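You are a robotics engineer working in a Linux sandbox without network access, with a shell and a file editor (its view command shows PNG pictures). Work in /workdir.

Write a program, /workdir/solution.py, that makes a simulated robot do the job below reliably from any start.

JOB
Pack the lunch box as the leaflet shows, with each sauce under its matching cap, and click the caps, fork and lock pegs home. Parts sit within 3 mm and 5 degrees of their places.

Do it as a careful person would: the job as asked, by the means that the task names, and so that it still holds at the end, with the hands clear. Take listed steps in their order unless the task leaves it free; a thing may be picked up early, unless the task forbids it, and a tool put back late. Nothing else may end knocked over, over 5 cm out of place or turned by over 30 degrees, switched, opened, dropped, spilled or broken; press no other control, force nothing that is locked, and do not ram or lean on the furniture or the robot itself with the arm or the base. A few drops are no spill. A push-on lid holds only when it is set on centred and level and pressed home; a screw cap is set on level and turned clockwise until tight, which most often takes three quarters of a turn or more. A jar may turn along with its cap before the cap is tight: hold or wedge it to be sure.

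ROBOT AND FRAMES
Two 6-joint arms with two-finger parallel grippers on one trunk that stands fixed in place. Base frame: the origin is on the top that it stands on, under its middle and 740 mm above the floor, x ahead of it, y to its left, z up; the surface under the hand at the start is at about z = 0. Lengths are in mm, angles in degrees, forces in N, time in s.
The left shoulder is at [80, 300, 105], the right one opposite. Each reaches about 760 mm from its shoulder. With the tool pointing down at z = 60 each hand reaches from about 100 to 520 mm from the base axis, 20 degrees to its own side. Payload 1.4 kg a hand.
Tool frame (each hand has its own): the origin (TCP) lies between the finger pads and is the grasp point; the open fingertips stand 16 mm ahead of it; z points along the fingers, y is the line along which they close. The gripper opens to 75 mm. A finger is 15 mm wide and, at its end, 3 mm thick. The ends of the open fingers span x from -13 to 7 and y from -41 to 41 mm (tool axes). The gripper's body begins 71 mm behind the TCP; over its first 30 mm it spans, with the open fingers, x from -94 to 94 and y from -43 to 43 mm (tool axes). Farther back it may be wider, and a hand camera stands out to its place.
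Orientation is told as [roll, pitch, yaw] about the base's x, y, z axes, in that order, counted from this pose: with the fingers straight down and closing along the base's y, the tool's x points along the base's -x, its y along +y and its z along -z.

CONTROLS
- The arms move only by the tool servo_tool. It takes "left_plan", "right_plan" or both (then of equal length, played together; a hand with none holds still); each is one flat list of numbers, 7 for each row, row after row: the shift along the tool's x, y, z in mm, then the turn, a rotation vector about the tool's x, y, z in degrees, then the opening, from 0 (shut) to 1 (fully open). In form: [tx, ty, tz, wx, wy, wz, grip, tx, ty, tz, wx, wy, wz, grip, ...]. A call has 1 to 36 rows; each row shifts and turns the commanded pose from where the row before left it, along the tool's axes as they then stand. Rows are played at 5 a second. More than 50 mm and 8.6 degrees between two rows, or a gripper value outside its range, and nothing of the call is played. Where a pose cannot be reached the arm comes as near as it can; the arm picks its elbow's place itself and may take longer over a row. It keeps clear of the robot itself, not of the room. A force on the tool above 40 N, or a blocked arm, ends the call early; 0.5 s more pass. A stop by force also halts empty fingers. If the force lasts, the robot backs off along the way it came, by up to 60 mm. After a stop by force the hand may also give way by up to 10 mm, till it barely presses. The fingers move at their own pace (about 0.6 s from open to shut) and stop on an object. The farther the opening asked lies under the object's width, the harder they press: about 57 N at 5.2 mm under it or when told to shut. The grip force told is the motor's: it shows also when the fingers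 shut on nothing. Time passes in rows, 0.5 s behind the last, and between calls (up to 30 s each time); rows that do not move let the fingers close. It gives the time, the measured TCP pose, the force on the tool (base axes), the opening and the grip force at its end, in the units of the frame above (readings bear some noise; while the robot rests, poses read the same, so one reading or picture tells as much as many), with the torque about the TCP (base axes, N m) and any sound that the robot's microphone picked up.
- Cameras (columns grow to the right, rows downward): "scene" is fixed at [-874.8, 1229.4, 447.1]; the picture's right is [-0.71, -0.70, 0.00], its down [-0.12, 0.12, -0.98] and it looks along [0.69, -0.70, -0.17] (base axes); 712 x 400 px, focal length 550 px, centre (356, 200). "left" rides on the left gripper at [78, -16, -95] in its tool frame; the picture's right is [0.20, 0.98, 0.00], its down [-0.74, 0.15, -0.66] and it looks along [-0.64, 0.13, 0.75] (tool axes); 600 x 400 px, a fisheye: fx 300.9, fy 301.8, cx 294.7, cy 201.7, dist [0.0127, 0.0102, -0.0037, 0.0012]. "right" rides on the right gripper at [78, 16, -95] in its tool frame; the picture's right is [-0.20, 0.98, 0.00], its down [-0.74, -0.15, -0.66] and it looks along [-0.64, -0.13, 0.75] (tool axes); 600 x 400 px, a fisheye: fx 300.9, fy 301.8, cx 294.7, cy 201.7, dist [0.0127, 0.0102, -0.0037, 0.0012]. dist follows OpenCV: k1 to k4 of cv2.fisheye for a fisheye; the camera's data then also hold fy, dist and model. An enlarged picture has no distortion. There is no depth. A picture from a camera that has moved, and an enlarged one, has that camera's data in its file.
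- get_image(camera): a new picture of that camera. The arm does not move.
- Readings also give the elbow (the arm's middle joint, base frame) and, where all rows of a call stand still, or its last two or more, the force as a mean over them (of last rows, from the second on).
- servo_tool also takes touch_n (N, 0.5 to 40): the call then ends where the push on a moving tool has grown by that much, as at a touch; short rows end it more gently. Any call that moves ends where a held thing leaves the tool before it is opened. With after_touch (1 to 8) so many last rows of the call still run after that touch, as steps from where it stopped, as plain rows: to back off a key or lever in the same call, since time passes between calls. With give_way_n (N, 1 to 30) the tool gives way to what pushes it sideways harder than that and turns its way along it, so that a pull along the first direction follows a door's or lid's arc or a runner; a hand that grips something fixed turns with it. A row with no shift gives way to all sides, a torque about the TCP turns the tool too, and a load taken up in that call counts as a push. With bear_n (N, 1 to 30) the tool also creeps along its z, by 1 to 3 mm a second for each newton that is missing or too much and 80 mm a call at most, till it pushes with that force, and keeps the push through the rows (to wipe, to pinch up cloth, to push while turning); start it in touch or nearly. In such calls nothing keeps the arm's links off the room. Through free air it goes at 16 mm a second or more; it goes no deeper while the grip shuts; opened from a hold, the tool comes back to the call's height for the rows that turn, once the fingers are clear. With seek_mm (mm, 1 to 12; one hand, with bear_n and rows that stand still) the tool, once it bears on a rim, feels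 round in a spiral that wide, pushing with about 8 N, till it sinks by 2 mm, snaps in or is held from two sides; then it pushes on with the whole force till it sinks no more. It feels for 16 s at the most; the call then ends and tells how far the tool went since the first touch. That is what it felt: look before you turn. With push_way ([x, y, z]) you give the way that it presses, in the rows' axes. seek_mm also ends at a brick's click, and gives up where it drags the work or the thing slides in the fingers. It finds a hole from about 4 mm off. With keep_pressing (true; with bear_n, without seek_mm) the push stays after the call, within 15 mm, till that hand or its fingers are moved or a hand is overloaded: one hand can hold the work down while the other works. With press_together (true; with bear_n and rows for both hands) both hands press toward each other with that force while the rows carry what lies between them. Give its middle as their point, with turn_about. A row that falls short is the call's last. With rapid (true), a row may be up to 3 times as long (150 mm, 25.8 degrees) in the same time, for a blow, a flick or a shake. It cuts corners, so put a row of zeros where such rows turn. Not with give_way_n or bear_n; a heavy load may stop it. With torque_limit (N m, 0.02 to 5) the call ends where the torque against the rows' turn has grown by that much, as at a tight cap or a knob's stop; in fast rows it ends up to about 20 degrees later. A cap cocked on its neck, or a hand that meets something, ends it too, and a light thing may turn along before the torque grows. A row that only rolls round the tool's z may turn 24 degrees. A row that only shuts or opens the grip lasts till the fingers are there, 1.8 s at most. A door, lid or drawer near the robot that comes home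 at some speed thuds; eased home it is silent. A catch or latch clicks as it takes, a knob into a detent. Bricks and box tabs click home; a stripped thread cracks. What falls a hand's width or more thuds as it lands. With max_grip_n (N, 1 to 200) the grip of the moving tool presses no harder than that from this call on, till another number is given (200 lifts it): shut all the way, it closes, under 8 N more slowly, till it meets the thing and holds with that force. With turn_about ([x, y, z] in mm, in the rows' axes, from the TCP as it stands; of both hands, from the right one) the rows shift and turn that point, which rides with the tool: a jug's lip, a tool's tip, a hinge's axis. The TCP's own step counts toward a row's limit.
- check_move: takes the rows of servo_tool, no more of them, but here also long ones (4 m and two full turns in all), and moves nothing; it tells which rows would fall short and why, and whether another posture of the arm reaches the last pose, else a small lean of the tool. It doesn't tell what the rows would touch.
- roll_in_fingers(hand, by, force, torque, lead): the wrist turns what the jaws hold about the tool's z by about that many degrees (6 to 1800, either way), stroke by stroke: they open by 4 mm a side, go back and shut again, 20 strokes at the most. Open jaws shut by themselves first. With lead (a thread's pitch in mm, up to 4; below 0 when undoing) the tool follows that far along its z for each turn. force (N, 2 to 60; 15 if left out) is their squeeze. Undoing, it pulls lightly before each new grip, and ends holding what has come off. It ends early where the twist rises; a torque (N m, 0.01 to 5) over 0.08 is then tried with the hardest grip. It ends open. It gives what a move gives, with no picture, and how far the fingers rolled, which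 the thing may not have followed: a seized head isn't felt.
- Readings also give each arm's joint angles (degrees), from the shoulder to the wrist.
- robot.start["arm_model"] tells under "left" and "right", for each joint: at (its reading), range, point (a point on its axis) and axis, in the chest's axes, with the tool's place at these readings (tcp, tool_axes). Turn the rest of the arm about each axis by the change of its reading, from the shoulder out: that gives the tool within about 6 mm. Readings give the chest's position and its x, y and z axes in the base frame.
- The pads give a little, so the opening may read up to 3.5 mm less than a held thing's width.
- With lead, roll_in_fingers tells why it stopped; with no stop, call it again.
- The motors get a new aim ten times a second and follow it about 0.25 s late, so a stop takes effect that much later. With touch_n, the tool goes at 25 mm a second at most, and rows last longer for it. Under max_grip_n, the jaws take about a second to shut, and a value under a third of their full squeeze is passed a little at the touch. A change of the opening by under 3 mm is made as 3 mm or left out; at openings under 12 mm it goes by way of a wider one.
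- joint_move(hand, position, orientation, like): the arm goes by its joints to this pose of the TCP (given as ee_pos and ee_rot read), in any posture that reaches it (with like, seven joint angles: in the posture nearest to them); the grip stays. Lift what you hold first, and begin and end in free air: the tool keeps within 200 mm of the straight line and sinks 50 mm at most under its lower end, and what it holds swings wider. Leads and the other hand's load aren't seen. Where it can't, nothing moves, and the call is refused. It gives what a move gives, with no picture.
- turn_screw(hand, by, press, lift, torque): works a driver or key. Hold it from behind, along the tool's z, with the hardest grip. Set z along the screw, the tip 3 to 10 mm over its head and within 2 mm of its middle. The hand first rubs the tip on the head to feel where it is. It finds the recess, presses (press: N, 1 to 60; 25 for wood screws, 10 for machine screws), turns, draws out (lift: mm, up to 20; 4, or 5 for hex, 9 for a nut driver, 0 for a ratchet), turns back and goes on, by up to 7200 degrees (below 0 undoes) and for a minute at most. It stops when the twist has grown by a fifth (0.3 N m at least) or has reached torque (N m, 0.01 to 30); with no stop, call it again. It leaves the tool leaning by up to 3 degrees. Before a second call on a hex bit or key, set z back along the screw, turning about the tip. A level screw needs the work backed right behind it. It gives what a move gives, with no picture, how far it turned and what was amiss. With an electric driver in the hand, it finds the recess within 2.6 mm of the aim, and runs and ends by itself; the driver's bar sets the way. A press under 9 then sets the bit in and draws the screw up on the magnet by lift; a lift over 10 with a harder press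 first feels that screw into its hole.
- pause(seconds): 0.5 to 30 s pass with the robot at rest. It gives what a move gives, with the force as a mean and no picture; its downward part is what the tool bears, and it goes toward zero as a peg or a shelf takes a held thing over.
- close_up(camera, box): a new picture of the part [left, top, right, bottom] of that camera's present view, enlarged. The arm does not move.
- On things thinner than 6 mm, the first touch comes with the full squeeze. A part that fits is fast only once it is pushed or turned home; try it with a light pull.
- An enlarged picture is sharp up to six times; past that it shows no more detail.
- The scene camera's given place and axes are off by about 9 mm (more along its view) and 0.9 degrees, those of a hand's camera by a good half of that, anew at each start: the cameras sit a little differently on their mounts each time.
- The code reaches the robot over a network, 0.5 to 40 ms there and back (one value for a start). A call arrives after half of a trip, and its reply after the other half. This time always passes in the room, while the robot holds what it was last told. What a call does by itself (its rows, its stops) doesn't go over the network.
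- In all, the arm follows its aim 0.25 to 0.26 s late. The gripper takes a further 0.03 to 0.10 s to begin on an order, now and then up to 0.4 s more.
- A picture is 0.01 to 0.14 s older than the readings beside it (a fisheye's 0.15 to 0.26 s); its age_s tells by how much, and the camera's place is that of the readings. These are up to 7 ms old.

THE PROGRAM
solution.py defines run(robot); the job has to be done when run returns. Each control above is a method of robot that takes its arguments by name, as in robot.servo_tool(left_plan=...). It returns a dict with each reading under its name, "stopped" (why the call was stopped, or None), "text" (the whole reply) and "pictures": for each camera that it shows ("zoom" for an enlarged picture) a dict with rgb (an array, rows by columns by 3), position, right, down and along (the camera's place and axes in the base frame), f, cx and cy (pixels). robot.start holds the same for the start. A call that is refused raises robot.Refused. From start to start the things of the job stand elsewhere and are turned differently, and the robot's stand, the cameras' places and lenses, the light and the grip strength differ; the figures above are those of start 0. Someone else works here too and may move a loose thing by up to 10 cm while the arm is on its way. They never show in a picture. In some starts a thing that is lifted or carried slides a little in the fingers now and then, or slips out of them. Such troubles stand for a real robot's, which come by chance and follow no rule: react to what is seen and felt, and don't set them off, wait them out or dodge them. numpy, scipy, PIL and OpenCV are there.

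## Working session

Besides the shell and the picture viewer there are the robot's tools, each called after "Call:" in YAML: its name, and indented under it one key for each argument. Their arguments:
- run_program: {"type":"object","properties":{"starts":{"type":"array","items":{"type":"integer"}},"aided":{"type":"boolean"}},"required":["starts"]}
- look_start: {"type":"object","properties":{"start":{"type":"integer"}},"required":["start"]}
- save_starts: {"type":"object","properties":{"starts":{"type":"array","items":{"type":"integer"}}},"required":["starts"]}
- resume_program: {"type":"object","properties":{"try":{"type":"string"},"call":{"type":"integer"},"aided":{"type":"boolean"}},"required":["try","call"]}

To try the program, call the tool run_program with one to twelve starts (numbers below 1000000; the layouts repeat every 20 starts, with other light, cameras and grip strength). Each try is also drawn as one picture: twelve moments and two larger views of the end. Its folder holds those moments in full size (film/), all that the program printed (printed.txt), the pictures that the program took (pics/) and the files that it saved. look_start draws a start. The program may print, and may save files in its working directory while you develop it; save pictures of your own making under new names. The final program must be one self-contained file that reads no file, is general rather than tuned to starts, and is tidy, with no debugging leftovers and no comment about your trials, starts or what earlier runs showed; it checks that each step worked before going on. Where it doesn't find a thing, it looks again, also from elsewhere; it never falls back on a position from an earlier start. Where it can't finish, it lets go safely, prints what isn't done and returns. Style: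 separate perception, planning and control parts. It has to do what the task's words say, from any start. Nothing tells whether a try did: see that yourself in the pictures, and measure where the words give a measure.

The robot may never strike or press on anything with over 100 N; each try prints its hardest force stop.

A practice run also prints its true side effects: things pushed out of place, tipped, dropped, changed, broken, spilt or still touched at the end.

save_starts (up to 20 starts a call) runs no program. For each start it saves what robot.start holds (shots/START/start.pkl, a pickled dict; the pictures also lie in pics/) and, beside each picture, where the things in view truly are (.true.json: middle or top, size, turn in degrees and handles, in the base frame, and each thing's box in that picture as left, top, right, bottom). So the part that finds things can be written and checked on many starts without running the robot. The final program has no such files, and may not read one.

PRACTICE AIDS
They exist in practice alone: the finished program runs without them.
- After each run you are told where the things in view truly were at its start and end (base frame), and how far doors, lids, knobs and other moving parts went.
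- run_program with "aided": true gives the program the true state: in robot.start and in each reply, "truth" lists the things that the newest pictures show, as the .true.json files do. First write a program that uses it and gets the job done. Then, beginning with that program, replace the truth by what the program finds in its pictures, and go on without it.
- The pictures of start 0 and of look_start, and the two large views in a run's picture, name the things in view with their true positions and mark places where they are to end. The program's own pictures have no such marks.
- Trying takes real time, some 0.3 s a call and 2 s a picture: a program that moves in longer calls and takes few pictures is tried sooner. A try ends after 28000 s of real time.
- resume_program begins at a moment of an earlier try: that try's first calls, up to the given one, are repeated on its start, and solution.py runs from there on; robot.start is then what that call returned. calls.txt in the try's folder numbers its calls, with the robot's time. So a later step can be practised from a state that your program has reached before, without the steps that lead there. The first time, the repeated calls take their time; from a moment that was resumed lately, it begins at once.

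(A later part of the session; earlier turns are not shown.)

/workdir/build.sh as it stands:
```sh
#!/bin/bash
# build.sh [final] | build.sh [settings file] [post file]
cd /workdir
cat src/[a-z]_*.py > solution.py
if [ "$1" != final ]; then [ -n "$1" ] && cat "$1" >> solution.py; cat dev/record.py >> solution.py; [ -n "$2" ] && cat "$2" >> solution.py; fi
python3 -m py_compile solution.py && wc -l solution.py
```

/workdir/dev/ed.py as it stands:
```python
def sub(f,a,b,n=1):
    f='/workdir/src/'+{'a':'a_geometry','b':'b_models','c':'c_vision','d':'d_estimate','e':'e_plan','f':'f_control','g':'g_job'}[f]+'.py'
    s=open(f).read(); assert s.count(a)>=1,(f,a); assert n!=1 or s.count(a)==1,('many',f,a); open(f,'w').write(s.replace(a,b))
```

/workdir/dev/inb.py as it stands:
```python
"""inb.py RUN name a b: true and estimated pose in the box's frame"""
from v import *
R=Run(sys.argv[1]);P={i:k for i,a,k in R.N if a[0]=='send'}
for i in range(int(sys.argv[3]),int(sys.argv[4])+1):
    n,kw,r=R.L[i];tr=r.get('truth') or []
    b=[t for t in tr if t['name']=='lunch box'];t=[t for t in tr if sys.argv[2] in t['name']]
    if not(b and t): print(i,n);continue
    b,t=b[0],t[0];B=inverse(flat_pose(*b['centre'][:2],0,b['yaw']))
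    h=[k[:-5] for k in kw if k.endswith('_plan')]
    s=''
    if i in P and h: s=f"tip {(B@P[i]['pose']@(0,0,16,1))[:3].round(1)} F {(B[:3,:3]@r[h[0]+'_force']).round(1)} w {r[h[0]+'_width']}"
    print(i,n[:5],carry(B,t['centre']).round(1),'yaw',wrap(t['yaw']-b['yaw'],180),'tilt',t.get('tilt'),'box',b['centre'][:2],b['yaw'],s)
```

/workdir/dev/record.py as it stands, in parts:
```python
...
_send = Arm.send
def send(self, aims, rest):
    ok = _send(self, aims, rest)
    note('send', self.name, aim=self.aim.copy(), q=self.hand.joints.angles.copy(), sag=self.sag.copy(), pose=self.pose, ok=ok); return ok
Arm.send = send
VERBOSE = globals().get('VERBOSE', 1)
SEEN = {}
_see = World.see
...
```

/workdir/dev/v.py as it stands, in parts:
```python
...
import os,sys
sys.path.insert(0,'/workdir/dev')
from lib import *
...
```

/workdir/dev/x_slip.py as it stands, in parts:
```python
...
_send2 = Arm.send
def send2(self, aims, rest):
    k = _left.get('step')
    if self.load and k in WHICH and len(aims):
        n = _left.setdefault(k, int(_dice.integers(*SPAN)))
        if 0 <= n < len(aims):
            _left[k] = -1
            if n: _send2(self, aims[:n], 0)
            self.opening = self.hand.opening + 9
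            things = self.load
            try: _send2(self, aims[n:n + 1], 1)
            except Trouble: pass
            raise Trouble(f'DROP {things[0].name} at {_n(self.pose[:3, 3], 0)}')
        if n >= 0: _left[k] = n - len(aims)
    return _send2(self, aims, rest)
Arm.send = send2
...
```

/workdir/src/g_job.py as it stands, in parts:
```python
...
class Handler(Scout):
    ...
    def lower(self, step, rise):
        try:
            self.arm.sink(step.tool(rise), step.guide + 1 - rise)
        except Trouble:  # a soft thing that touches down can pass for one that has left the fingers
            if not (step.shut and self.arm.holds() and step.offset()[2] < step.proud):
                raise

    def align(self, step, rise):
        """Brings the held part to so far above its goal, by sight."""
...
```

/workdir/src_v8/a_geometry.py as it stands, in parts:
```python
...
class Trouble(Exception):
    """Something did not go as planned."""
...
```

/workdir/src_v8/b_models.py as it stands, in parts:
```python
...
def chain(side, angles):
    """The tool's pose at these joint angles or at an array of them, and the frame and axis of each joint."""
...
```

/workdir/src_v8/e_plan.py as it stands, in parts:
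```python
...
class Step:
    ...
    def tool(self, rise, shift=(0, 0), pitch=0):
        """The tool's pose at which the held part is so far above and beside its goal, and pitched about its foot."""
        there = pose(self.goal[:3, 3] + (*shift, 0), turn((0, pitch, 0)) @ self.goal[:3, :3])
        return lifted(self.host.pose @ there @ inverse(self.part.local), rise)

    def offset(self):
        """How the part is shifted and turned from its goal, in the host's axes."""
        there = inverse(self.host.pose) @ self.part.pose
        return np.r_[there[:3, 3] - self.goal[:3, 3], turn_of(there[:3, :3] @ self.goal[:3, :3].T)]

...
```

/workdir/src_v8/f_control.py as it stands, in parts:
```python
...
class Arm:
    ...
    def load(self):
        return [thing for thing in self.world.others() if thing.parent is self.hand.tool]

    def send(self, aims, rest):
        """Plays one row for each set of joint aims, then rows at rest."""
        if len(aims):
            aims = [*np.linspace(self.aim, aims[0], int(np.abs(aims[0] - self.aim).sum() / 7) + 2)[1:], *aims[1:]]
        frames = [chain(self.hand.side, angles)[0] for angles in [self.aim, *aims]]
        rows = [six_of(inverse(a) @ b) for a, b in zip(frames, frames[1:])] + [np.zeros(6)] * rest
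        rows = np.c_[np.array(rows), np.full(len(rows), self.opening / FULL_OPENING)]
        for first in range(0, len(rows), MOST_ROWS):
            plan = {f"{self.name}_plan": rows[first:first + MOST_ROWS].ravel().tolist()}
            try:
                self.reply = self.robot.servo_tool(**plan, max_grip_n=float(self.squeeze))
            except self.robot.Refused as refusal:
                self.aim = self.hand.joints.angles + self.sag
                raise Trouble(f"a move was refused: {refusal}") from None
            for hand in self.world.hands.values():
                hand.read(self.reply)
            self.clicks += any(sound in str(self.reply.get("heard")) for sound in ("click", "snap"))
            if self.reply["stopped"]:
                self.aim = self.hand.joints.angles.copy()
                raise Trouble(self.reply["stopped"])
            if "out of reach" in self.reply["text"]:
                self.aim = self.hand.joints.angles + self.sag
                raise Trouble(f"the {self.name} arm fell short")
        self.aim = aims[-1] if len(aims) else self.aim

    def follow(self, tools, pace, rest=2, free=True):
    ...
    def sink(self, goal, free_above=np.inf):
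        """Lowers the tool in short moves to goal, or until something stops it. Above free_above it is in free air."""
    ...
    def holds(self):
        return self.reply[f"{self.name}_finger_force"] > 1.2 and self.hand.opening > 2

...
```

Call:
run_program:
  starts: [100,101,102,103,104,105,106,107,108,109,110,111]

```text
start 100: the program ran to its end; ended at 1173 s after 697 calls; force stops 0; side effects: none; picture: runs/057_start100/film.png
truly, at the start (base frame, mm): lunch box middle [342.0, 25.0, 33.0], turned 97.0 degrees; ice pack middle [410.0, 371.0, 12.0], turned -88.0 degrees; rolled lettuce wrap middle [340.0, 368.0, 20.0], turned -88.0 degrees; long divider middle [281.0, 354.0, 30.0], turned -88.0 degrees; short divider middle [285.0, 219.0, 30.0], turned -88.0 degrees; ketchup pot middle [226.0, 347.0, 26.0], turned -88.0 degrees; mustard pot middle [228.0, 277.0, 26.0], turned -88.0 degrees; mayo pot middle [223.0, 417.0, 26.0], turned -88.0 degrees; mini shaker middle [229.0, 207.0, 29.0], turned -88.0 degrees; lunch box lid middle [359.0, -229.0, 20.0], turned -92.0 degrees; red pot cap middle [294.0, -372.0, 10.0], turned -92.0 degrees; yellow pot cap middle [430.0, -376.0, 10.0], turned -92.0 degrees; white pot cap middle [362.0, -374.0, 10.0], turned -92.0 degrees; lunch fork middle [236.0, -216.0, 17.0], turned -92.0 degrees; lock peg middle [415.0, 224.0, 19.0], turned -88.0 degrees; lock peg middle [350.0, 221.0, 19.0], turned -88.0 degrees
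truly, at the end (base frame, mm): lunch box middle [215.0, 0.0, 33.0], turned 165.0 degrees; lunch box lid middle [215.0, 0.0, 76.0], turned 165.0 degrees; lunch fork middle [219.0, 42.0, 81.0], turned 165.0 degrees; lock peg middle [192.0, -85.0, 71.0], turned 120.0 degrees; lock peg middle [239.0, 85.0, 71.0], turned 165.0 degrees; first lunch tray middle [320.0, 315.0, 9.0], turned -88.0 degrees; second lunch tray middle [338.0, -266.0, 7.0], turned -92.0 degrees; green napkin middle [271.0, 607.0, 17.0], its own corners [[352.0, 669.0, 1.0], [296.0, 568.0, 1.0], [278.0, 461.0, 1.0], [160.0, 689.0, 1.0]], 40% lying open; lunch box leaflet middle [605.0, 53.0, 133.0], turned -89.0 degrees
Trying again: the mustard pot is not where it was
Trying again: stopped in row 29 (right hand): the held thing left the tool; the commanded pose is now the measured one
The lunch box is packed.

start 101: the program ran to its end; ended at 1102 s after 661 calls; force stops 0; side effects: none; picture: runs/057_start101/film.png
truly, at the start (base frame, mm): lunch box middle [381.0, 51.0, 33.0], turned -82.0 degrees; ice pack middle [417.0, 387.0, 12.0], turned -90.0 degrees; rolled lettuce wrap middle [347.0, 387.0, 20.0], turned -90.0 degrees; long divider middle [287.0, 375.0, 31.0], turned -90.0 degrees; short divider middle [287.0, 240.0, 30.0], turned -90.0 degrees; ketchup pot middle [232.0, 370.0, 26.0], turned -90.0 degrees; mustard pot middle [232.0, 300.0, 26.0], turned -90.0 degrees; mayo pot middle [232.0, 440.0, 27.0], turned -90.0 degrees; mini shaker middle [230.0, 230.0, 29.0], turned -90.0 degrees; lunch box lid middle [354.0, -250.0, 20.0], turned -96.0 degrees; red pot cap middle [278.0, -388.0, 10.0], turned -96.0 degrees; yellow pot cap middle [413.0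, -402.0, 10.0], turned -96.0 degrees; white pot cap middle [345.0, -395.0, 10.0], turned -96.0 degrees; lunch fork middle [231.0, -228.0, 17.0], turned -96.0 degrees; lock peg middle [417.0, 240.0, 19.0], turned -90.0 degrees; lock peg middle [352.0, 240.0, 19.0], turned -90.0 degrees
truly, at the end (base frame, mm): lunch box middle [222.0, -7.0, 33.0], turned 165.0 degrees; lunch box lid middle [222.0, -6.0, 76.0], turned 165.0 degrees; lunch fork middle [225.0, 36.0, 81.0], turned 165.0 degrees; lock peg middle [245.0, 78.0, 71.0], turned 31.0 degrees; lock peg middle [198.0, -91.0, 71.0], turned -75.0 degrees; first lunch tray middle [325.0, 335.0, 9.0], turned -90.0 degrees; second lunch tray middle [330.0, -286.0, 7.0], turned -96.0 degrees; green napkin middle [271.0, 608.0, 17.0], its own corners [[352.0, 669.0, 1.0], [296.0, 568.0, 1.0], [279.0, 461.0, 0.0], [160.0, 689.0, 1.0]], 40% lying open; lunch box leaflet middle [605.0, 45.0, 133.0], turned -90.0 degrees
The lunch box is packed.

start 102: the program ran to its end; ended at 1123 s after 670 calls; force stops 0; side effects: none; picture: runs/057_start102/film.png
truly, at the start (base frame, mm): lunch box middle [336.0, 5.0, 33.0], turned -4.0 degrees; ice pack middle [414.0, 372.0, 12.0], turned -89.0 degrees; rolled lettuce wrap middle [344.0, 371.0, 20.0], turned -89.0 degrees; long divider middle [284.0, 358.0, 30.0], turned -89.0 degrees; short divider middle [286.0, 224.0, 30.0], turned -89.0 degrees; ketchup pot middle [229.0, 353.0, 26.0], turned -89.0 degrees; mustard pot middle [230.0, 283.0, 26.0], turned -89.0 degrees; mayo pot middle [228.0, 423.0, 26.0], turned -89.0 degrees; mini shaker middle [229.0, 213.0, 29.0], turned -89.0 degrees; lunch box lid middle [326.0, -248.0,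 20.0], turned -76.0 degrees; red pot cap middle [300.0, -403.0, 10.0], turned -76.0 degrees; yellow pot cap middle [433.0, -371.0, 10.0], turned -76.0 degrees; white pot cap middle [367.0, -387.0, 10.0], turned -76.0 degrees; lunch fork middle [203.0, -268.0, 17.0], turned -76.0 degrees; lock peg middle [416.0, 225.0, 19.0], turned -89.0 degrees; lock peg middle [351.0, 224.0, 19.0], turned -89.0 degrees
truly, at the end (base frame, mm): lunch box middle [213.0, -25.0, 33.0], turned 44.0 degrees; lunch box lid middle [213.0, -25.0, 76.0], turned 44.0 degrees; lunch fork middle [248.0, -50.0, 81.0], turned 44.0 degrees; lock peg middle [274.0, -89.0, 71.0], turned -135.0 degrees; lock peg middle [152.0, 38.0, 71.0], turned -120.0 degrees; second lunch tray middle [315.0, -290.0, 7.0], turned -76.0 degrees; first lunch tray middle [323.0, 319.0, 9.0], turned -89.0 degrees; green napkin middle [271.0, 607.0, 17.0], its own corners [[352.0, 669.0, 1.0], [296.0, 568.0, 1.0], [278.0, 461.0, 0.0], [160.0, 689.0, 1.0]], 40% lying open; lunch box leaflet middle [592.0, 82.0, 133.0], turned -89.0 degrees
Trying again: the ice pack is not where it was
The lunch box is packed.

start 103: the program ran to its end; ended at 1192 s after 680 calls; force stops 0; side effects: none; picture: runs/057_start103/film.png
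truly, at the start (base frame, mm): lunch box middle [302.0, -72.0, 33.0], turned -100.0 degrees; ice pack middle [372.0, 279.0, 12.0], turned -89.0 degrees; rolled lettuce wrap middle [302.0, 278.0, 20.0], turned -89.0 degrees; long divider middle [242.0, 264.0, 30.0], turned -89.0 degrees; short divider middle [245.0, 129.0, 30.0], turned -89.0 degrees; ketchup pot middle [187.0, 258.0, 26.0], turned -89.0 degrees; mustard pot middle [189.0, 188.0, 26.0], turned -89.0 degrees; mayo pot middle [185.0, 328.0, 26.0], turned -89.0 degrees; mini shaker middle [188.0, 118.0, 29.0], turned -89.0 degrees; lunch box lid middle [290.0, -325.0, 20.0], turned -81.0 degrees; red pot cap middle [252.0, -477.0, 10.0], turned -81.0 degrees; yellow pot cap middle [387.0, -456.0, 10.0], turned -81.0 degrees; white pot cap middle [320.0, -467.0, 10.0], turned -81.0 degrees; lunch fork middle [167.0, -335.0, 17.0], turned -81.0 degrees; lock peg middle [375.0, 132.0, 19.0], turned -89.0 degrees; lock peg middle [310.0, 131.0, 19.0], turned -89.0 degrees
truly, at the end (base frame, mm): lunch box middle [203.0, -61.0, 33.0], turned 151.0 degrees; lunch box lid middle [204.0, -61.0, 76.0], turned 151.0 degrees; lunch fork middle [217.0, -21.0, 81.0], turned 150.0 degrees; lock peg middle [246.0, 15.0, 71.0], turned 137.0 degrees; lock peg middle [160.0, -138.0, 71.0], turned -43.0 degrees; second lunch tray middle [277.0, -365.0, 7.0], turned -81.0 degrees; first lunch tray middle [281.0, 225.0, 9.0], turned -89.0 degrees; green napkin middle [221.0, 507.0, 17.0], its own corners [[302.0, 569.0, 1.0], [246.0, 468.0, 1.0], [228.0, 361.0, 0.0], [110.0, 589.0, 1.0]], 40% lying open; lunch box leaflet middle [563.0, -43.0, 133.0], turned -87.0 degrees
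Trying again: the ketchup pot is not where it was
The lunch box is packed.

start 104: the program ran to its end; ended at 1109 s after 685 calls; force stops 0; side effects: none; picture: runs/057_start104/film.png
truly, at the start (base frame, mm): lunch box middle [254.0, 19.0, 33.0], turned 108.0 degrees; ice pack middle [427.0, 372.0, 12.0], turned -89.0 degrees; rolled lettuce wrap middle [357.0, 371.0, 20.0], turned -89.0 degrees; long divider middle [297.0, 358.0, 30.0], turned -89.0 degrees; short divider middle [298.0, 223.0, 30.0], turned -89.0 degrees; ketchup pot middle [242.0, 353.0, 26.0], turned -89.0 degrees; mustard pot middle [243.0, 283.0, 26.0], turned -89.0 degrees; mayo pot middle [241.0, 423.0, 26.0], turned -89.0 degrees; mini shaker middle [241.0, 213.0, 29.0], turned -89.0 degrees; lunch box lid middle [345.0, -245.0, 20.0], turned -78.0 degrees; red pot cap middle [316.0, -400.0, 10.0], turned -78.0 degrees; yellow pot cap middle [449.0, -371.0, 10.0], turned -78.0 degrees; white pot cap middle [383.0, -385.0, 10.0], turned -78.0 degrees; lunch fork middle [222.0, -263.0, 17.0], turned -78.0 degrees; lock peg middle [428.0, 225.0, 19.0], turned -89.0 degrees; lock peg middle [363.0, 224.0, 19.0], turned -89.0 degrees
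truly, at the end (base frame, mm): lunch box middle [213.0, -18.0, 33.0], turned 134.0 degrees; lunch box lid middle [213.0, -19.0, 76.0], turned 134.0 degrees; lunch fork middle [237.0, 17.0, 81.0], turned 134.0 degrees; lock peg middle [150.0, -80.0, 71.0], turned -136.0 degrees; lock peg middle [276.0, 43.0, 71.0], turned 60.0 degrees; second lunch tray middle [333.0, -286.0, 7.0], turned -78.0 degrees; first lunch tray middle [335.0, 319.0, 9.0], turned -89.0 degrees; green napkin middle [271.0, 607.0, 17.0], its own corners [[352.0, 669.0, 1.0], [296.0, 568.0, 1.0], [278.0, 461.0, 0.0], [160.0, 689.0, 1.0]], 40% lying open; lunch box leaflet middle [622.0, 113.0, 133.0], turned -90.0 degrees
The lunch box is packed.

start 105: the program ran to its end; ended at 1239 s after 708 calls; force stops 0; side effects: none; picture: runs/057_start105/film.png
truly, at the start (base frame, mm): lunch box middle [318.0, 4.0, 33.0], turned -89.0 degrees; ice pack middle [419.0, 385.0, 12.0], turned -86.0 degrees; rolled lettuce wrap middle [349.0, 380.0, 20.0], turned -86.0 degrees; long divider middle [290.0, 364.0, 30.0], turned -86.0 degrees; short divider middle [299.0, 229.0, 30.0], turned -86.0 degrees; ketchup pot middle [236.0, 355.0, 26.0], turned -86.0 degrees; mustard pot middle [240.0, 286.0, 26.0], turned -86.0 degrees; mayo pot middle [231.0, 425.0, 26.0], turned -86.0 degrees; mini shaker middle [243.0, 216.0, 29.0], turned -86.0 degrees; lunch box lid middle [338.0, -246.0, 20.0], turned -83.0 degrees; red pot cap middle [294.0, -397.0, 10.0], turned -83.0 degrees; yellow pot cap middle [429.0, -381.0, 10.0], turned -83.0 degrees; white pot cap middle [361.0, -389.0, 10.0], turned -83.0 degrees; lunch fork middle [214.0, -251.0, 17.0], turned -83.0 degrees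; lock peg middle [429.0, 238.0, 19.0], turned -86.0 degrees; lock peg middle [364.0, 234.0, 19.0], turned -86.0 degrees
truly, at the end (base frame, mm): lunch box middle [221.0, -19.0, 33.0], turned 166.0 degrees; lunch box lid middle [221.0, -19.0, 76.0], turned 166.0 degrees; lunch fork middle [223.0, 24.0, 81.0], turned 166.0 degrees; lock peg middle [242.0, 66.0, 71.0], turned -71.0 degrees; lock peg middle [199.0, -105.0, 71.0], turned -175.0 degrees; second lunch tray middle [322.0, -286.0, 7.0], turned -83.0 degrees; first lunch tray middle [331.0, 327.0, 10.0], turned -86.0 degrees; green napkin middle [271.0, 607.0, 17.0], its own corners [[352.0, 669.0, 1.0], [296.0, 568.0, 1.0], [278.0, 461.0, 0.0], [160.0, 689.0, 1.0]], 40% lying open; lunch box leaflet middle [605.0, 91.0, 133.0], turned -90.0 degrees
The lunch box is packed.

start 106: the program ran to its end; ended at 1140 s after 691 calls; force stops 0; side effects: none; picture: runs/057_start106/film.png
truly, at the start (base frame, mm): lunch box middle [307.0, 95.0, 33.0], turned 177.0 degrees; ice pack middle [417.0, 437.0, 12.0], turned -90.0 degrees; rolled lettuce wrap middle [347.0, 437.0, 20.0], turned -90.0 degrees; long divider middle [287.0, 425.0, 31.0], turned -90.0 degrees; short divider middle [287.0, 290.0, 30.0], turned -90.0 degrees; ketchup pot middle [232.0, 420.0, 26.0], turned -90.0 degrees; mustard pot middle [232.0, 350.0, 26.0], turned -90.0 degrees; mayo pot middle [232.0, 490.0, 27.0], turned -90.0 degrees; mini shaker middle [230.0, 280.0, 29.0], turned -90.0 degrees; lunch box lid middle [364.0, -171.0, 20.0], turned -91.0 degrees; red pot cap middle [300.0, -315.0, 10.0], turned -91.0 degrees; yellow pot cap middle [436.0, -318.0, 10.0], turned -91.0 degrees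; white pot cap middle [368.0, -316.0, 10.0], turned -91.0 degrees; lunch fork middle [240.0, -159.0, 17.0], turned -91.0 degrees; lock peg middle [417.0, 290.0, 19.0], turned -90.0 degrees; lock peg middle [352.0, 290.0, 19.0], turned -90.0 degrees
truly, at the end (base frame, mm): lunch box middle [230.0, 61.0, 33.0], turned -149.0 degrees; lunch box lid middle [231.0, 62.0, 76.0], turned -149.0 degrees; lunch fork middle [202.0, 94.0, 81.0], turned -149.0 degrees; lock peg middle [185.0, 137.0, 71.0], turned 166.0 degrees; lock peg middle [275.0, -14.0, 71.0], turned 152.0 degrees; first lunch tray middle [325.0, 385.0, 10.0], turned -90.0 degrees; second lunch tray middle [343.0, -209.0, 7.0], turned -91.0 degrees; green napkin middle [271.0, 657.0, 17.0], its own corners [[352.0, 719.0, 1.0], [296.0, 618.0, 1.0], [279.0, 511.0, 0.0], [160.0, 739.0, 1.0]], 40% lying open; lunch box leaflet middle [619.0, 97.0, 133.0], turned -89.0 degrees
The lunch box is packed.

start 107: the program ran to its end; ended at 1137 s after 701 calls; force stops 0; side effects: none; picture: runs/057_start107/film.png
truly, at the start (base frame, mm): lunch box middle [369.0, 86.0, 33.0], turned -170.0 degrees; ice pack middle [426.0, 421.0, 12.0], turned -90.0 degrees; rolled lettuce wrap middle [356.0, 421.0, 20.0], turned -90.0 degrees; long divider middle [296.0, 408.0, 30.0], turned -90.0 degrees; short divider middle [297.0, 273.0, 30.0], turned -90.0 degrees; ketchup pot middle [241.0, 403.0, 26.0], turned -90.0 degrees; mustard pot middle [241.0, 333.0, 26.0], turned -90.0 degrees; mayo pot middle [240.0, 473.0, 26.0], turned -90.0 degrees; mini shaker middle [240.0, 263.0, 29.0], turned -90.0 degrees; lunch box lid middle [314.0, -184.0, 20.0], turned -73.0 degrees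; red pot cap middle [298.0, -341.0, 10.0], turned -73.0 degrees; yellow pot cap middle [428.0, -301.0, 10.0], turned -73.0 degrees; white pot cap middle [363.0, -321.0, 10.0], turned -73.0 degrees; lunch fork middle [193.0, -212.0, 17.0], turned -73.0 degrees; lock peg middle [427.0, 274.0, 19.0], turned -90.0 degrees; lock peg middle [362.0, 274.0, 19.0], turned -90.0 degrees
truly, at the end (base frame, mm): lunch box middle [201.0, 37.0, 33.0], turned 180.0 degrees; lunch box lid middle [202.0, 37.0, 76.0], turned 180.0 degrees; lunch fork middle [194.0, 79.0, 81.0], turned 180.0 degrees; lock peg middle [201.0, 125.0, 71.0], turned -74.0 degrees; lock peg middle [201.0, -51.0, 71.0], turned -89.0 degrees; first lunch tray middle [334.0, 369.0, 9.0], turned -90.0 degrees; second lunch tray middle [306.0, -226.0, 7.0], turned -73.0 degrees; green napkin middle [271.0, 657.0, 17.0], its own corners [[352.0, 719.0, 1.0], [296.0, 618.0, 1.0], [279.0, 511.0, 0.0], [160.0, 739.0, 1.0]], 40% lying open; lunch box leaflet middle [607.0, 126.0, 133.0], turned -88.0 degrees
The lunch box is packed.

start 108: the program ran to its end; ended at 1256 s after 833 calls; force stops 0; side effects: none; picture: runs/057_start108/film.png
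truly, at the start (base frame, mm): lunch box middle [329.0, 18.0, 33.0], turned -82.0 degrees; ice pack middle [428.0, 371.0, 12.0], turned -89.0 degrees; rolled lettuce wrap middle [358.0, 370.0, 20.0], turned -89.0 degrees; long divider middle [298.0, 357.0, 30.0], turned -89.0 degrees; short divider middle [300.0, 223.0, 30.0], turned -89.0 degrees; ketchup pot middle [243.0, 352.0, 26.0], turned -89.0 degrees; mustard pot middle [244.0, 282.0, 26.0], turned -89.0 degrees; mayo pot middle [242.0, 422.0, 26.0], turned -89.0 degrees; mini shaker middle [243.0, 212.0, 29.0], turned -89.0 degrees; lunch box lid middle [367.0, -229.0, 20.0], turned -94.0 degrees; red pot cap middle [297.0, -370.0, 10.0], turned -94.0 degrees; yellow pot cap middle [432.0, -379.0, 10.0], turned -94.0 degrees; white pot cap middle [364.0, -374.0, 10.0], turned -94.0 degrees; lunch fork middle [244.0, -212.0, 17.0], turned -94.0 degrees; lock peg middle [430.0, 224.0, 19.0], turned -89.0 degrees; lock peg middle [365.0, 223.0, 19.0], turned -89.0 degrees
truly, at the end (base frame, mm): lunch box middle [210.0, 4.0, 33.0], turned 165.0 degrees; lunch box lid middle [211.0, 4.0, 76.0], turned 165.0 degrees; lunch fork middle [214.0, 47.0, 81.0], turned 165.0 degrees; lock peg middle [188.0, -81.0, 71.0], turned -89.0 degrees; lock peg middle [233.0, 89.0, 71.0], turned -165.0 degrees; first lunch tray middle [337.0, 318.0, 9.0], turned -89.0 degrees; second lunch tray middle [345.0, -266.0, 7.0], turned -94.0 degrees; green napkin middle [271.0, 607.0, 17.0], its own corners [[352.0, 669.0, 1.0], [296.0, 568.0, 1.0], [278.0, 461.0, 0.0], [160.0, 689.0, 1.0]], 40% lying open; lunch box leaflet middle [610.0, 70.0, 133.0], turned -91.0 degrees
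Trying again: stopped in row 1 (left hand): the held thing left the tool; the commanded pose is now the measured one
Trying again: stopped in row 1 (left hand): the held thing left the tool; the commanded pose is now the measured one
Trying again: stopped in row 3 (left hand): the held thing left the tool; the commanded pose is now the measured one
Trying again: stopped in row 4 (left hand): the held thing left the tool; the commanded pose is now the measured one
Trying again: stopped in row 4 (left hand): the held thing left the tool; the commanded pose is now the measured one
Trying again: stopped in row 4 (left hand): the held thing left the tool; the commanded pose is now the measured one
Trying again: stopped in row 3 (left hand): the held thing left the tool; the commanded pose is now the measured one
Trying again: stopped in row 2 (left hand): the held thing left the tool; the commanded pose is now the measured one
Trying again: stopped in row 4 (left hand): the held thing left the tool; the commanded pose is now the measured one
Trying again: stopped in row 5 (left hand): the held thing left the tool; the commanded pose is now the measured one
Trying again: stopped in row 5 (left hand): the held thing left the tool; the commanded pose is now the measured one
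Trying again: stopped in row 5 (left hand): the held thing left the tool; the commanded pose is now the measured one
Trying again: stopped in row 5 (left hand): the held thing left the tool; the commanded pose is now the measured one
Trying again: stopped in row 5 (left hand): the held thing left the tool; the commanded pose is now the measured one
Trying again: stopped in row 2 (left hand): the held thing left the tool; the commanded pose is now the measured one
Trying again: stopped in row 5 (right hand): the held thing left the tool; the commanded pose is now the measured one
The lunch box is packed.

start 109: the program ran to its end; ended at 1187 s after 728 calls; force stops 0; side effects: none; picture: runs/057_start109/film.png
truly, at the start (base frame, mm): lunch box middle [360.0, 37.0, 33.0], turned -6.0 degrees; ice pack middle [427.0, 375.0, 12.0], turned -89.0 degrees; rolled lettuce wrap middle [358.0, 373.0, 20.0], turned -89.0 degrees; long divider middle [298.0, 360.0, 30.0], turned -89.0 degrees; short divider middle [301.0, 225.0, 30.0], turned -89.0 degrees; ketchup pot middle [243.0, 354.0, 26.0], turned -89.0 degrees; mustard pot middle [245.0, 284.0, 26.0], turned -89.0 degrees; mayo pot middle [241.0, 423.0, 26.0], turned -89.0 degrees; mini shaker middle [244.0, 213.0, 29.0], turned -89.0 degrees; lunch box lid middle [326.0, -223.0, 20.0], turned -73.0 degrees; red pot cap middle [310.0, -380.0, 10.0], turned -73.0 degrees; yellow pot cap middle [440.0, -340.0, 10.0], turned -73.0 degrees; white pot cap middle [375.0, -360.0, 10.0], turned -73.0 degrees; lunch fork middle [205.0, -251.0, 17.0], turned -73.0 degrees; lock peg middle [431.0, 228.0, 19.0], turned -89.0 degrees; lock peg middle [366.0, 227.0, 19.0], turned -89.0 degrees
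truly, at the end (base frame, mm): lunch box middle [195.0, -18.0, 33.0], turned 105.0 degrees; lunch box lid middle [195.0, -19.0, 76.0], turned 105.0 degrees; lunch fork middle [233.0, 0.0, 81.0], turned 105.0 degrees; lock peg middle [109.0, -41.0, 71.0], turned -104.0 degrees; lock peg middle [280.0, 4.0, 71.0], turned -90.0 degrees; second lunch tray middle [318.0, -266.0, 7.0], turned -73.0 degrees; first lunch tray middle [337.0, 321.0, 9.0], turned -89.0 degrees; lunch box leaflet middle [610.0, 114.0, 133.0], turned -88.0 degrees
The lunch box is packed.

start 110: the program ran to its end; ended at 1134 s after 686 calls; force stops 0; side effects: none; picture: runs/057_start110/film.png
truly, at the start (base frame, mm): lunch box middle [366.0, 31.0, 33.0], turned -1.0 degrees; ice pack middle [414.0, 382.0, 12.0], turned -88.0 degrees; rolled lettuce wrap middle [344.0, 379.0, 20.0], turned -88.0 degrees; long divider middle [285.0, 365.0, 30.0], turned -88.0 degrees; short divider middle [289.0, 231.0, 30.0], turned -88.0 degrees; ketchup pot middle [230.0, 359.0, 26.0], turned -88.0 degrees; mustard pot middle [232.0, 289.0, 26.0], turned -88.0 degrees; mayo pot middle [228.0, 429.0, 27.0], turned -88.0 degrees; mini shaker middle [232.0, 219.0, 29.0], turned -88.0 degrees; lunch box lid middle [368.0, -227.0, 20.0], turned -88.0 degrees; red pot cap middle [313.0, -374.0, 10.0], turned -88.0 degrees; yellow pot cap middle [449.0, -369.0, 10.0], turned -88.0 degrees; white pot cap middle [381.0, -372.0, 10.0], turned -88.0 degrees; lunch fork middle [244.0, -223.0, 17.0], turned -88.0 degrees; lock peg middle [419.0, 235.0, 19.0], turned -88.0 degrees; lock peg middle [354.0, 233.0, 19.0], turned -88.0 degrees
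truly, at the end (base frame, mm): lunch box middle [213.0, -8.0, 33.0], turned 43.0 degrees; lunch box lid middle [213.0, -7.0, 76.0], turned 43.0 degrees; lunch fork middle [247.0, -32.0, 81.0], turned 43.0 degrees; lock peg middle [153.0, 57.0, 71.0], turned 136.0 degrees; lock peg middle [274.0, -72.0, 71.0], turned -120.0 degrees; first lunch tray middle [324.0, 327.0, 9.0], turned -88.0 degrees; second lunch tray middle [350.0, -266.0, 7.0], turned -88.0 degrees; green napkin middle [271.0, 607.0, 17.0], its own corners [[352.0, 669.0, 1.0], [296.0, 568.0, 1.0], [278.0, 461.0, 0.0], [160.0, 689.0, 1.0]], 40% lying open
The lunch box is packed.

start 111: the program ran to its end; ended at 1172 s after 691 calls; force stops 0; side effects: none; picture: runs/057_start111/film.png
truly, at the start (base frame, mm): lunch box middle [292.0, -22.0, 33.0], turned -92.0 degrees; ice pack middle [417.0, 337.0, 12.0], turned -90.0 degrees; rolled lettuce wrap middle [347.0, 337.0, 20.0], turned -90.0 degrees; long divider middle [287.0, 325.0, 31.0], turned -90.0 degrees; short divider middle [287.0, 190.0, 30.0], turned -90.0 degrees; ketchup pot middle [232.0, 320.0, 26.0], turned -90.0 degrees; mustard pot middle [232.0, 250.0, 26.0], turned -90.0 degrees; mayo pot middle [232.0, 390.0, 27.0], turned -90.0 degrees; mini shaker middle [230.0, 180.0, 29.0], turned -90.0 degrees; lunch box lid middle [344.0, -281.0, 20.0], turned -85.0 degrees; red pot cap middle [295.0, -431.0, 10.0], turned -85.0 degrees; yellow pot cap middle [430.0, -420.0, 10.0], turned -85.0 degrees; white pot cap middle [362.0, -425.0, 10.0], turned -85.0 degrees; lunch fork middle [220.0, -282.0, 17.0], turned -85.0 degrees; lock peg middle [417.0, 190.0, 19.0], turned -90.0 degrees; lock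 peg middle [352.0, 190.0, 19.0], turned -90.0 degrees
truly, at the end (base frame, mm): lunch box middle [210.0, -43.0, 33.0], turned 150.0 degrees; lunch box lid middle [210.0, -44.0, 76.0], turned 150.0 degrees; lunch fork middle [224.0, -3.0, 81.0], turned 151.0 degrees; lock peg middle [254.0, 33.0, 71.0], turned 90.0 degrees; lock peg middle [166.0, -119.0, 71.0], turned 166.0 degrees; second lunch tray middle [327.0, -321.0, 7.0], turned -85.0 degrees; first lunch tray middle [325.0, 285.0, 10.0], turned -90.0 degrees; green napkin middle [271.0, 557.0, 17.0], its own corners [[352.0, 619.0, 1.0], [296.0, 518.0, 1.0], [279.0, 411.0, 0.0], [160.0, 639.0, 1.0]], 40% lying open; lunch box leaflet middle [589.0, 66.0, 133.0], turned -92.0 degrees
Trying again: stopped in row 3 (right hand): the held thing left the tool; the commanded pose is now the measured one
The lunch box is packed.
```

```bash
cd /workdir && rm -rf src_v9 && cp -r src src_v9 && cp solution.py final_v9.py && ls runs/057_start108 runs/057_start108/film && sed -n 1,5p runs/057_start108/calls.txt && python3 dev/inb.py 056_start64 wrap 0 400 2>&1 | tail -5; grep -n -B8 -A14 "TROUBLE" runs/056_start64/trace.txt | cut -c1-170 | head -50
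```

```text
runs/057_start108:
calls.txt
film
film.png
pics
printed.txt
solution.py

runs/057_start108/film:
00_0s.png
01_43s.png
02_90s.png
03_159s.png
04_224s.png
05_309s.png
06_423s.png
07_584s.png
08_799s.png
09_940s.png
10_1104s.png
11_1256s.png
1 4.6 s servo_tool
2 5.7 s servo_tool
3 5.7 s get_image
4 7.1 s servo_tool
5 7.1 s get_image
396 servo [ 0.  42.4 36. ] yaw -1.0 tilt 0 box [215.0, -16.0] 135.0 
397 servo [ 0.  42.4 36. ] yaw -1.0 tilt 0 box [215.0, -16.0] 135.0 tip [ 20.2 -30.9 106.6] F [ 0.7 -0.4 -0.3] w 35.0
398 get_i [ 0.  42.4 36. ] yaw -1.0 tilt 0 box [215.0, -16.0] 135.0 
399 servo [ 0.  42.4 36. ] yaw -1.0 tilt 0 box [215.0, -16.0] 135.0 tip [ 22.9 -29.1  99.4] F [0.5 0.4 0.9] w 35.0
400 servo [ 0.  42.4 36. ] yaw -1.0 tilt 0 box [215.0, -16.0] 135.0 tip [ 22.7 -30.9  98.4] F [ 0.4  0.8 -0.1] w 35.0
6-  see@93 0.84/101 1.00/236 1.00/236 chg [-0.1 0.0 0.1 -0.0 0.0 -0.0] off [-1.0 -0.6 10.3 0.0 0.1 0.0]
7-  see@99 0.89/135 1.00/241 1.00/241 chg [-0.2 -0.1 0.3 -0.2 0.2 0.0] off [0.2 0.6 10.9 0.0 -0.1 -0.1]
8-  down@104 [-0.3 0.5 2.1 0.1 0.3 0.0] F [0.7, -0.3, 2.0] 
9-  set@113 ice pack True 0.93/198 [1.0 1.0 0.9] 
10-[1@113] wrap@123 left 0.84/362 yaw 90 lean -0 roll 0 w 31.6 F 3.1
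11-  see@127 0.78/236 1.00/448 1.00/448 chg [-0.3 0.1 2.8 0.1 -0.2 0.1] off [-1.0 -0.6 61.6 -0.3 -0.1 0.5]
12-  see@140 0.72/233 1.00/276 1.00/276 chg [-0.2 0.1 0.5 0.1 0.1 -0.0] off [0.6 0.1 5.1 0.0 0.0 0.2]
13-  down@142 [-0.7 0.4 0.9 0.1 0.2 -0.0] F [-0.5, -0.8, 1.5] 
14:TROUBLE@143 stopped in row 1 (left hand): the held thing left the tool; the commanded pose is now the measured one
15-[1@146]   see@148 0.77/235 0.99/441 0.99/441 chg [-0.4 0.0 0.9 0.1 0.3 -0.0] off [0.1 0.2 59.7 -0.0 -0.2 -0.1]
16-  see@161 0.71/227 1.00/275 1.00/275 chg [-0.1 0.1 0.3 0.1 0.2 0.0] off [-0.4 0.6 6.2 0.0 -0.2 -0.1]
17-  down@166 [-1.8 0.8 0.9 0.1 0.2 0.1] F [-0.6, 0.1, 2.6] 
18:TROUBLE@167 stopped in row 1 (left hand): the held thing left the tool; the commanded pose is now the measured one
19-[1@170]   see@172 0.74/224 1.00/452 1.00/452 chg [-0.2 0.0 0.7 0.0 0.3 -0.1] off [1.7 0.0 60.3 0.0 -0.5 -0.1]
20-  see@185 0.69/221 1.00/275 1.00/275 chg [-0.1 0.1 0.4 0.1 -0.0 0.0] off [0.3 -0.1 6.4 -0.0 -0.0 0.0]
21-  down@187 [0.1 -0.0 0.7 0.1 0.1 -0.0] F [1.6, -1.3, 4.9] 
22:TROUBLE@188 stopped in row 1 (left hand): the held thing left the tool; the commanded pose is now the measured one
23-[1@191]   see@193 0.74/224 0.99/440 0.99/440 chg [-0.0 0.1 0.7 0.0 0.1 0.0] off [-0.3 0.2 58.6 0.0 0.0 -0.0]
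24-  see@202 0.73/235 1.00/273 1.00/273 chg [0.1 0.1 0.4 0.0 -0.1 0.0] off [0.6 0.2 7.2 0.0 0.0 0.1]
25-  down@207 [-0.5 0.3 1.6 0.1 0.3 -0.1] F [-0.1, -1.0, 1.5] 
26-  set@212 wrap True 0.88/376 [0.7 1.0 0.5] 
27-[2@212] long divider@224 left 0.93/341 yaw 90 lean 12 roll 1 w 11.2 F 25.8
28-  see@228 0.93/193 0.94/471 0.94/471 chg [1.0 -0.5 1.3 -0.5 -0.4 -0.0] off [-3.3 1.8 77.5 0.7 0.6 0.1]
29-  see@234 0.90/183 0.98/486 0.98/486 chg [-0.0 0.0 0.0 0.0 -0.0 -0.0] off [1.9 0.4 64.3 -0.2 -0.4 0.1]
30-  see@240 0.92/188 0.98/484 0.98/484 chg [-0.1 0.1 0.1 0.0 0.0 -0.0] off [1.2 -0.9 65.0 0.1 -0.2 -0.3]
31-  see@246 0.90/183 0.98/484 0.98/484 chg [-0.2 0.1 0.2 0.1 0.1 -0.0] off [0.9 -1.0 64.8 -0.2 -0.2 0.0]
32-  down@264 [-1.3 -0.4 0.7 0.1 0.2 0.1] F [-1.1, 0.7, 2.1] 
33-  set@269 long divider True 0.88/292 [0.9 0.6 0.5] 
34-[3@269] short divider@279 left 0.88/186 yaw -90 lean 18 roll 1 w 11.2 F 25.5
35-  see@282 0.89/96 0.95/494 0.95/494 chg [-1.8 -0.1 -3.3 0.2 1.5 0.4] off [0.2 -0.6 73.0 -1.4 0.3 0.3]
36-  see@288 0.89/94 0.94/471 0.94/471 chg [0.6 0.1 -0.7 0.1 -0.7 -0.0] off [1.3 -0.3 66.1 0.1 -0.2 0.2]
```

View /workdir/runs/057_start108/film.png

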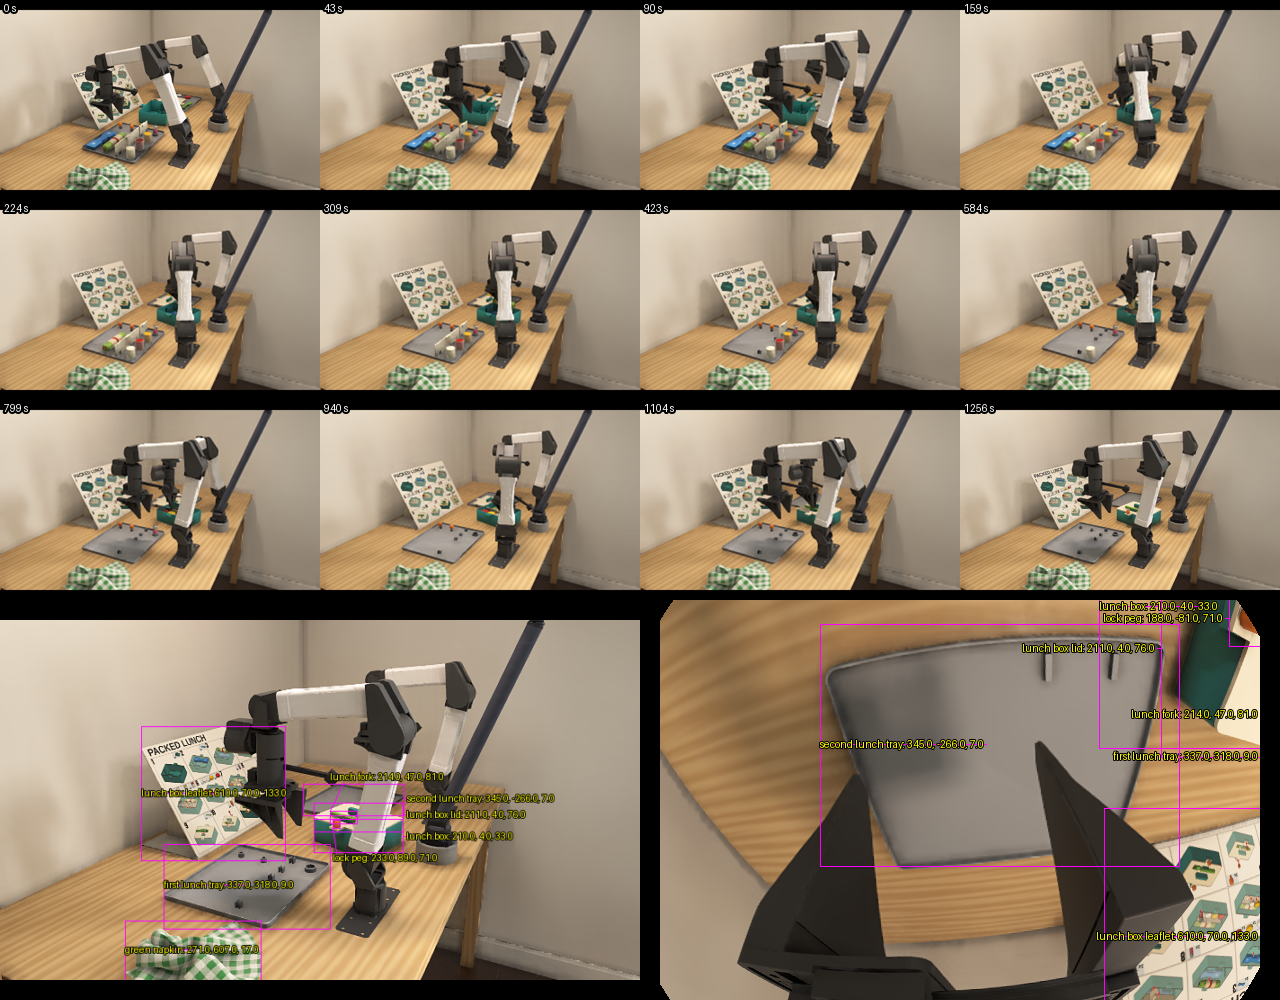

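```bash
cd /workdir && cat dev/x_ice.py; awk '$2>235 && $2<400 {printf "%s:%s%s ", $1,$2,($4=="get_image"?"P":"")}' runs/057_start108/calls.txt | cut -c1-2500; cat > /tmp/l.py <<'E'
import pickle,sys,numpy as np
L,N=pickle.load(open(f'/workdir/runs/{sys.argv[1]}/log.pkl','rb'))
for i in range(int(sys.argv[2]),int(sys.argv[3])):
    n,k,r=L[i]
    if n!='servo_tool': print(i,n); continue
    h='left' if 'left_plan' in k else 'right'; p=np.array(k[h+'_plan']).reshape(-1,7)
    print(i,len(p),'open %.1f'%(p[-1,6]*75),'mx',k['max_grip_n'],'z',r[h+'_ee_pos'][2],'w',r[h+'_width'],'ff',r[h+'_finger_force'],r[h+'_force'],(r['stopped'] or '')[:30])
E
echo; python3 /tmp/l.py 056_start64 121 148
```

```text
# stop after the wrap; aim the ice pack aside by BIAS
_carry = Packer.carry_out
def carry_out(self, step):
    if self.steps.index(step) >= globals().get("UPTO", 2): raise Stuck('test over')
    _carry(self, step)
Packer.carry_out = carry_out
_touch = Handler.touch_down
def touch_down(self, step, rise):
    if step.jiggle and not step.misses and not getattr(step, 'biased', 0):
        step.goal = pose((*BIAS, 0)) @ step.goal; step.biased = 1
    _touch(self, step, rise)
    say(f"  touched{_at()} {_n(step.offset())} F {self.arm.reply[self.arm.name + '_force']}\n", 0)
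Handler.touch_down = touch_down
107:237.1 108:237.1P 109:239.5 110:239.6P 111:240.6 112:241.5 113:242.9 114:244.0 115:245.3 116:246.4 117:247.0 118:247.6 119:250.1 120:251.4 121:259.2 122:262.5 123:262.6P 124:263.6 125:264.4 126:265.3 127:266.6 128:268.7 129:268.8P 130:269.9 131:270.9 132:271.9 133:273.3 134:274.2 135:275.2 136:276.7 137:276.7P 138:278.1 139:279.0 140:280.0 141:281.1 142:282.2 143:283.3 144:284.8 145:285.8 146:287.1 147:288.1 148:288.9 149:289.8 150:291.3 151:291.3P 152:292.4 153:293.1 154:293.8 155:295.0 156:295.9 157:296.8 158:297.9 159:299.0 160:300.0 161:301.1 162:302.3 163:303.2 164:304.7 165:305.7 166:306.7 167:308.0 168:309.1 169:310.1 170:311.4 171:312.5 172:313.6 173:314.8 174:315.7 175:316.6 176:317.9 177:319.7 178:319.7P 179:321.1 180:322.2 181:323.3 182:324.7 183:325.8 184:326.9 185:328.0 186:329.0 187:329.0P 188:330.1 189:331.3 190:332.2 191:334.3 192:335.7 193:337.2 194:337.2P 195:338.6 196:339.5 197:340.6 198:342.4 199:343.5 200:344.8 201:345.9 202:347.1 203:348.0 204:348.0P 205:349.2 206:350.1 207:351.0 208:351.9 209:352.9 210:352.9P 211:354.1 212:355.0 213:355.9 214:356.8 215:357.7 216:357.8P 217:358.9 218:359.9 219:360.8 220:361.7 221:362.8 222:363.7 223:364.9 224:367.2 225:368.5 226:368.5P 227:376.5 228:377.9 229:377.9P 230:380.7 231:380.7P 232:381.8 233:382.7 234:383.6 235:385.0 236:386.1 237:387.6 238:389.3 239:397.1 240:398.2 241:398.2P 242:399.6 

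121 3 open 48.0 mx 25.0 z 31.6 w 47.6 ff 0.1 [0.1, 0.2, 0.5] 
122 2 open 38.0 mx 5.0 z 28.7 w 37.7 ff 0.1 [0.9, 0.0, 0.6] 
123 2 open 31.3 mx 5.0 z 28.7 w 31.6 ff 3.1 [-0.5, 0.6, 1.0] 
124 6 open 31.3 mx 5.0 z 51.9 w 31.6 ff 3.0 [-0.5, 0.0, -1.3] 
125 36 open 31.3 mx 5.0 z 108.8 w 31.6 ff 3.0 [-0.3, -0.1, -0.7] 
126 8 open 31.3 mx 5.0 z 108.3 w 31.6 ff 3.4 [-0.7, 0.7, -1.6] 
127 get_image
128 3 open 31.3 mx 5.0 z 98.7 w 31.6 ff 2.7 [0.6, -0.3, -0.7] 
129 2 open 31.3 mx 5.0 z 98.8 w 31.6 ff 3.3 [1.3, -1.2, -0.2] 
130 2 open 31.3 mx 5.0 z 99.3 w 31.6 ff 3.0 [1.0, -1.0, -1.0] 
131 2 open 31.3 mx 5.0 z 102.5 w 31.6 ff 2.9 [-0.3, 0.6, -1.9] 
132 2 open 31.3 mx 5.0 z 100.6 w 31.6 ff 3.0 [1.1, -1.6, -0.1] 
133 3 open 31.3 mx 5.0 z 94.5 w 31.6 ff 2.6 [-0.4, -1.0, 0.0] 
134 4 open 31.3 mx 5.0 z 84.9 w 31.6 ff 3.4 [-0.1, -0.3, 0.1] 
135 3 open 31.3 mx 5.0 z 76.7 w 31.6 ff 3.0 [-0.1, 0.0, -0.9] 
136 3 open 31.3 mx 5.0 z 69.9 w 31.6 ff 2.8 [0.0, 0.5, 0.0] 
137 4 open 31.3 mx 5.0 z 59.7 w 31.6 ff 3.0 [0.8, 0.5, -1.6] 
138 3 open 31.3 mx 5.0 z 51.9 w 31.6 ff 3.0 [1.0, 0.5, -0.2] 
139 2 open 31.3 mx 5.0 z 51.9 w 31.6 ff 3.3 [0.1, 0.6, -0.1] 
140 get_image
141 2 open 31.3 mx 5.0 z 50.5 w 31.6 ff 3.3 [-1.0, 0.7, -1.3] 
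142 3 open 31.3 mx 5.0 z 47.7 w 31.3 ff 2.8 [-0.5, -0.8, 1.5] 
143 2 open 31.3 mx 5.0 z 47.9 w 31.3 ff 2.6 [-0.1, 1.2, 0.0] stopped in row 1 (left hand): 
144 2 open 31.3 mx 5.0 z 48.0 w 31.3 ff 3.3 [0.0, -0.7, 0.0] 
145 8 open 31.3 mx 5.0 z 96.1 w 31.6 ff 2.7 [0.3, 0.7, -1.3] 
146 4 open 31.3 mx 5.0 z 102.2 w 31.6 ff 3.2 [-0.6, 0.7, -0.8] 
147 4 open 31.3 mx 5.0 z 106.2 w 31.6 ff 2.8 [-1.3, 0.4, -1.6] 
```

```bash
cd /workdir && cat > /tmp/e2.py <<'E'
import sys; sys.path.insert(0,'/workdir/dev')
from ed import sub
sub('f','''    def send(self, aims, rest):
        """Plays one row for each set of joint aims, then rows at rest."""
        if len(aims):
            aims = [*np.linspace(self.aim, aims[0], int(np.abs(aims[0] - self.aim).sum() / 7) + 2)[1:], *aims[1:]]
        frames = [chain(self.hand.side, angles)[0] for angles in [self.aim, *aims]]
''','''    def send(self, aims, rest, resumptions=6):
        """Plays one row for each set of joint aims, then rows at rest."""
        path = [self.aim]
        if len(aims):
            path = [*np.linspace(self.aim, aims[0], int(np.abs(aims[0] - self.aim).sum() / 7) + 2), *aims[1:]]
        frames = [chain(self.hand.side, angles)[0] for angles in path]
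''')
sub('f','''                self.aim = self.hand.joints.angles.copy()
                raise Trouble(self.reply["stopped"])
''','''                self.aim = self.hand.joints.angles.copy()
                if not (resumptions and self.load_only_yielded()):
                    raise Trouble(self.reply["stopped"])
                reached = np.abs(np.array(path) - self.aim - self.sag).sum(1).argmin()
                return self.send(path[reached:], rest, resumptions - 1)
''')
sub('f','''        self.aim = aims[-1] if len(aims) else self.aim
''','''        self.aim = path[-1]

    def load_only_yielded(self):
        """Whether a soft thing was taken for one that has left the fingers, though they still press on it."""
        return "left the tool" in self.reply["stopped"] and self.opening > 0 and self.holds()
''')
sub('g','''        try:
            self.arm.sink(step.tool(rise), step.guide + 1 - rise)
        except Trouble:  # a soft thing that touches down can pass for one that has left the fingers
            if not (step.shut and self.arm.holds() and step.offset()[2] < step.proud):
                raise
''','''        self.arm.sink(step.tool(rise), step.guide + 1 - rise)
''')
E
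python3 /tmp/e2.py && sed -i 's/^def send(self, aims, rest):/def send(self, aims, rest, *a):/; s/ok = _send(self, aims, rest)$/ok = _send(self, aims, rest, *a)/' dev/record.py && sed -i 's/^def send2(self, aims, rest):/def send2(self, aims, rest, *a):/; s/    return _send2(self, aims, rest)/    return _send2(self, aims, rest, *a)/' dev/x_slip.py && awk 'length>120' src/*.py; printf "VERBOSE=0\nBIAS=(0,0);UPTO=2\n" > dev/r.py; ./build.sh dev/r.py dev/x_ice.py
```

```text
2562 solution.py
```

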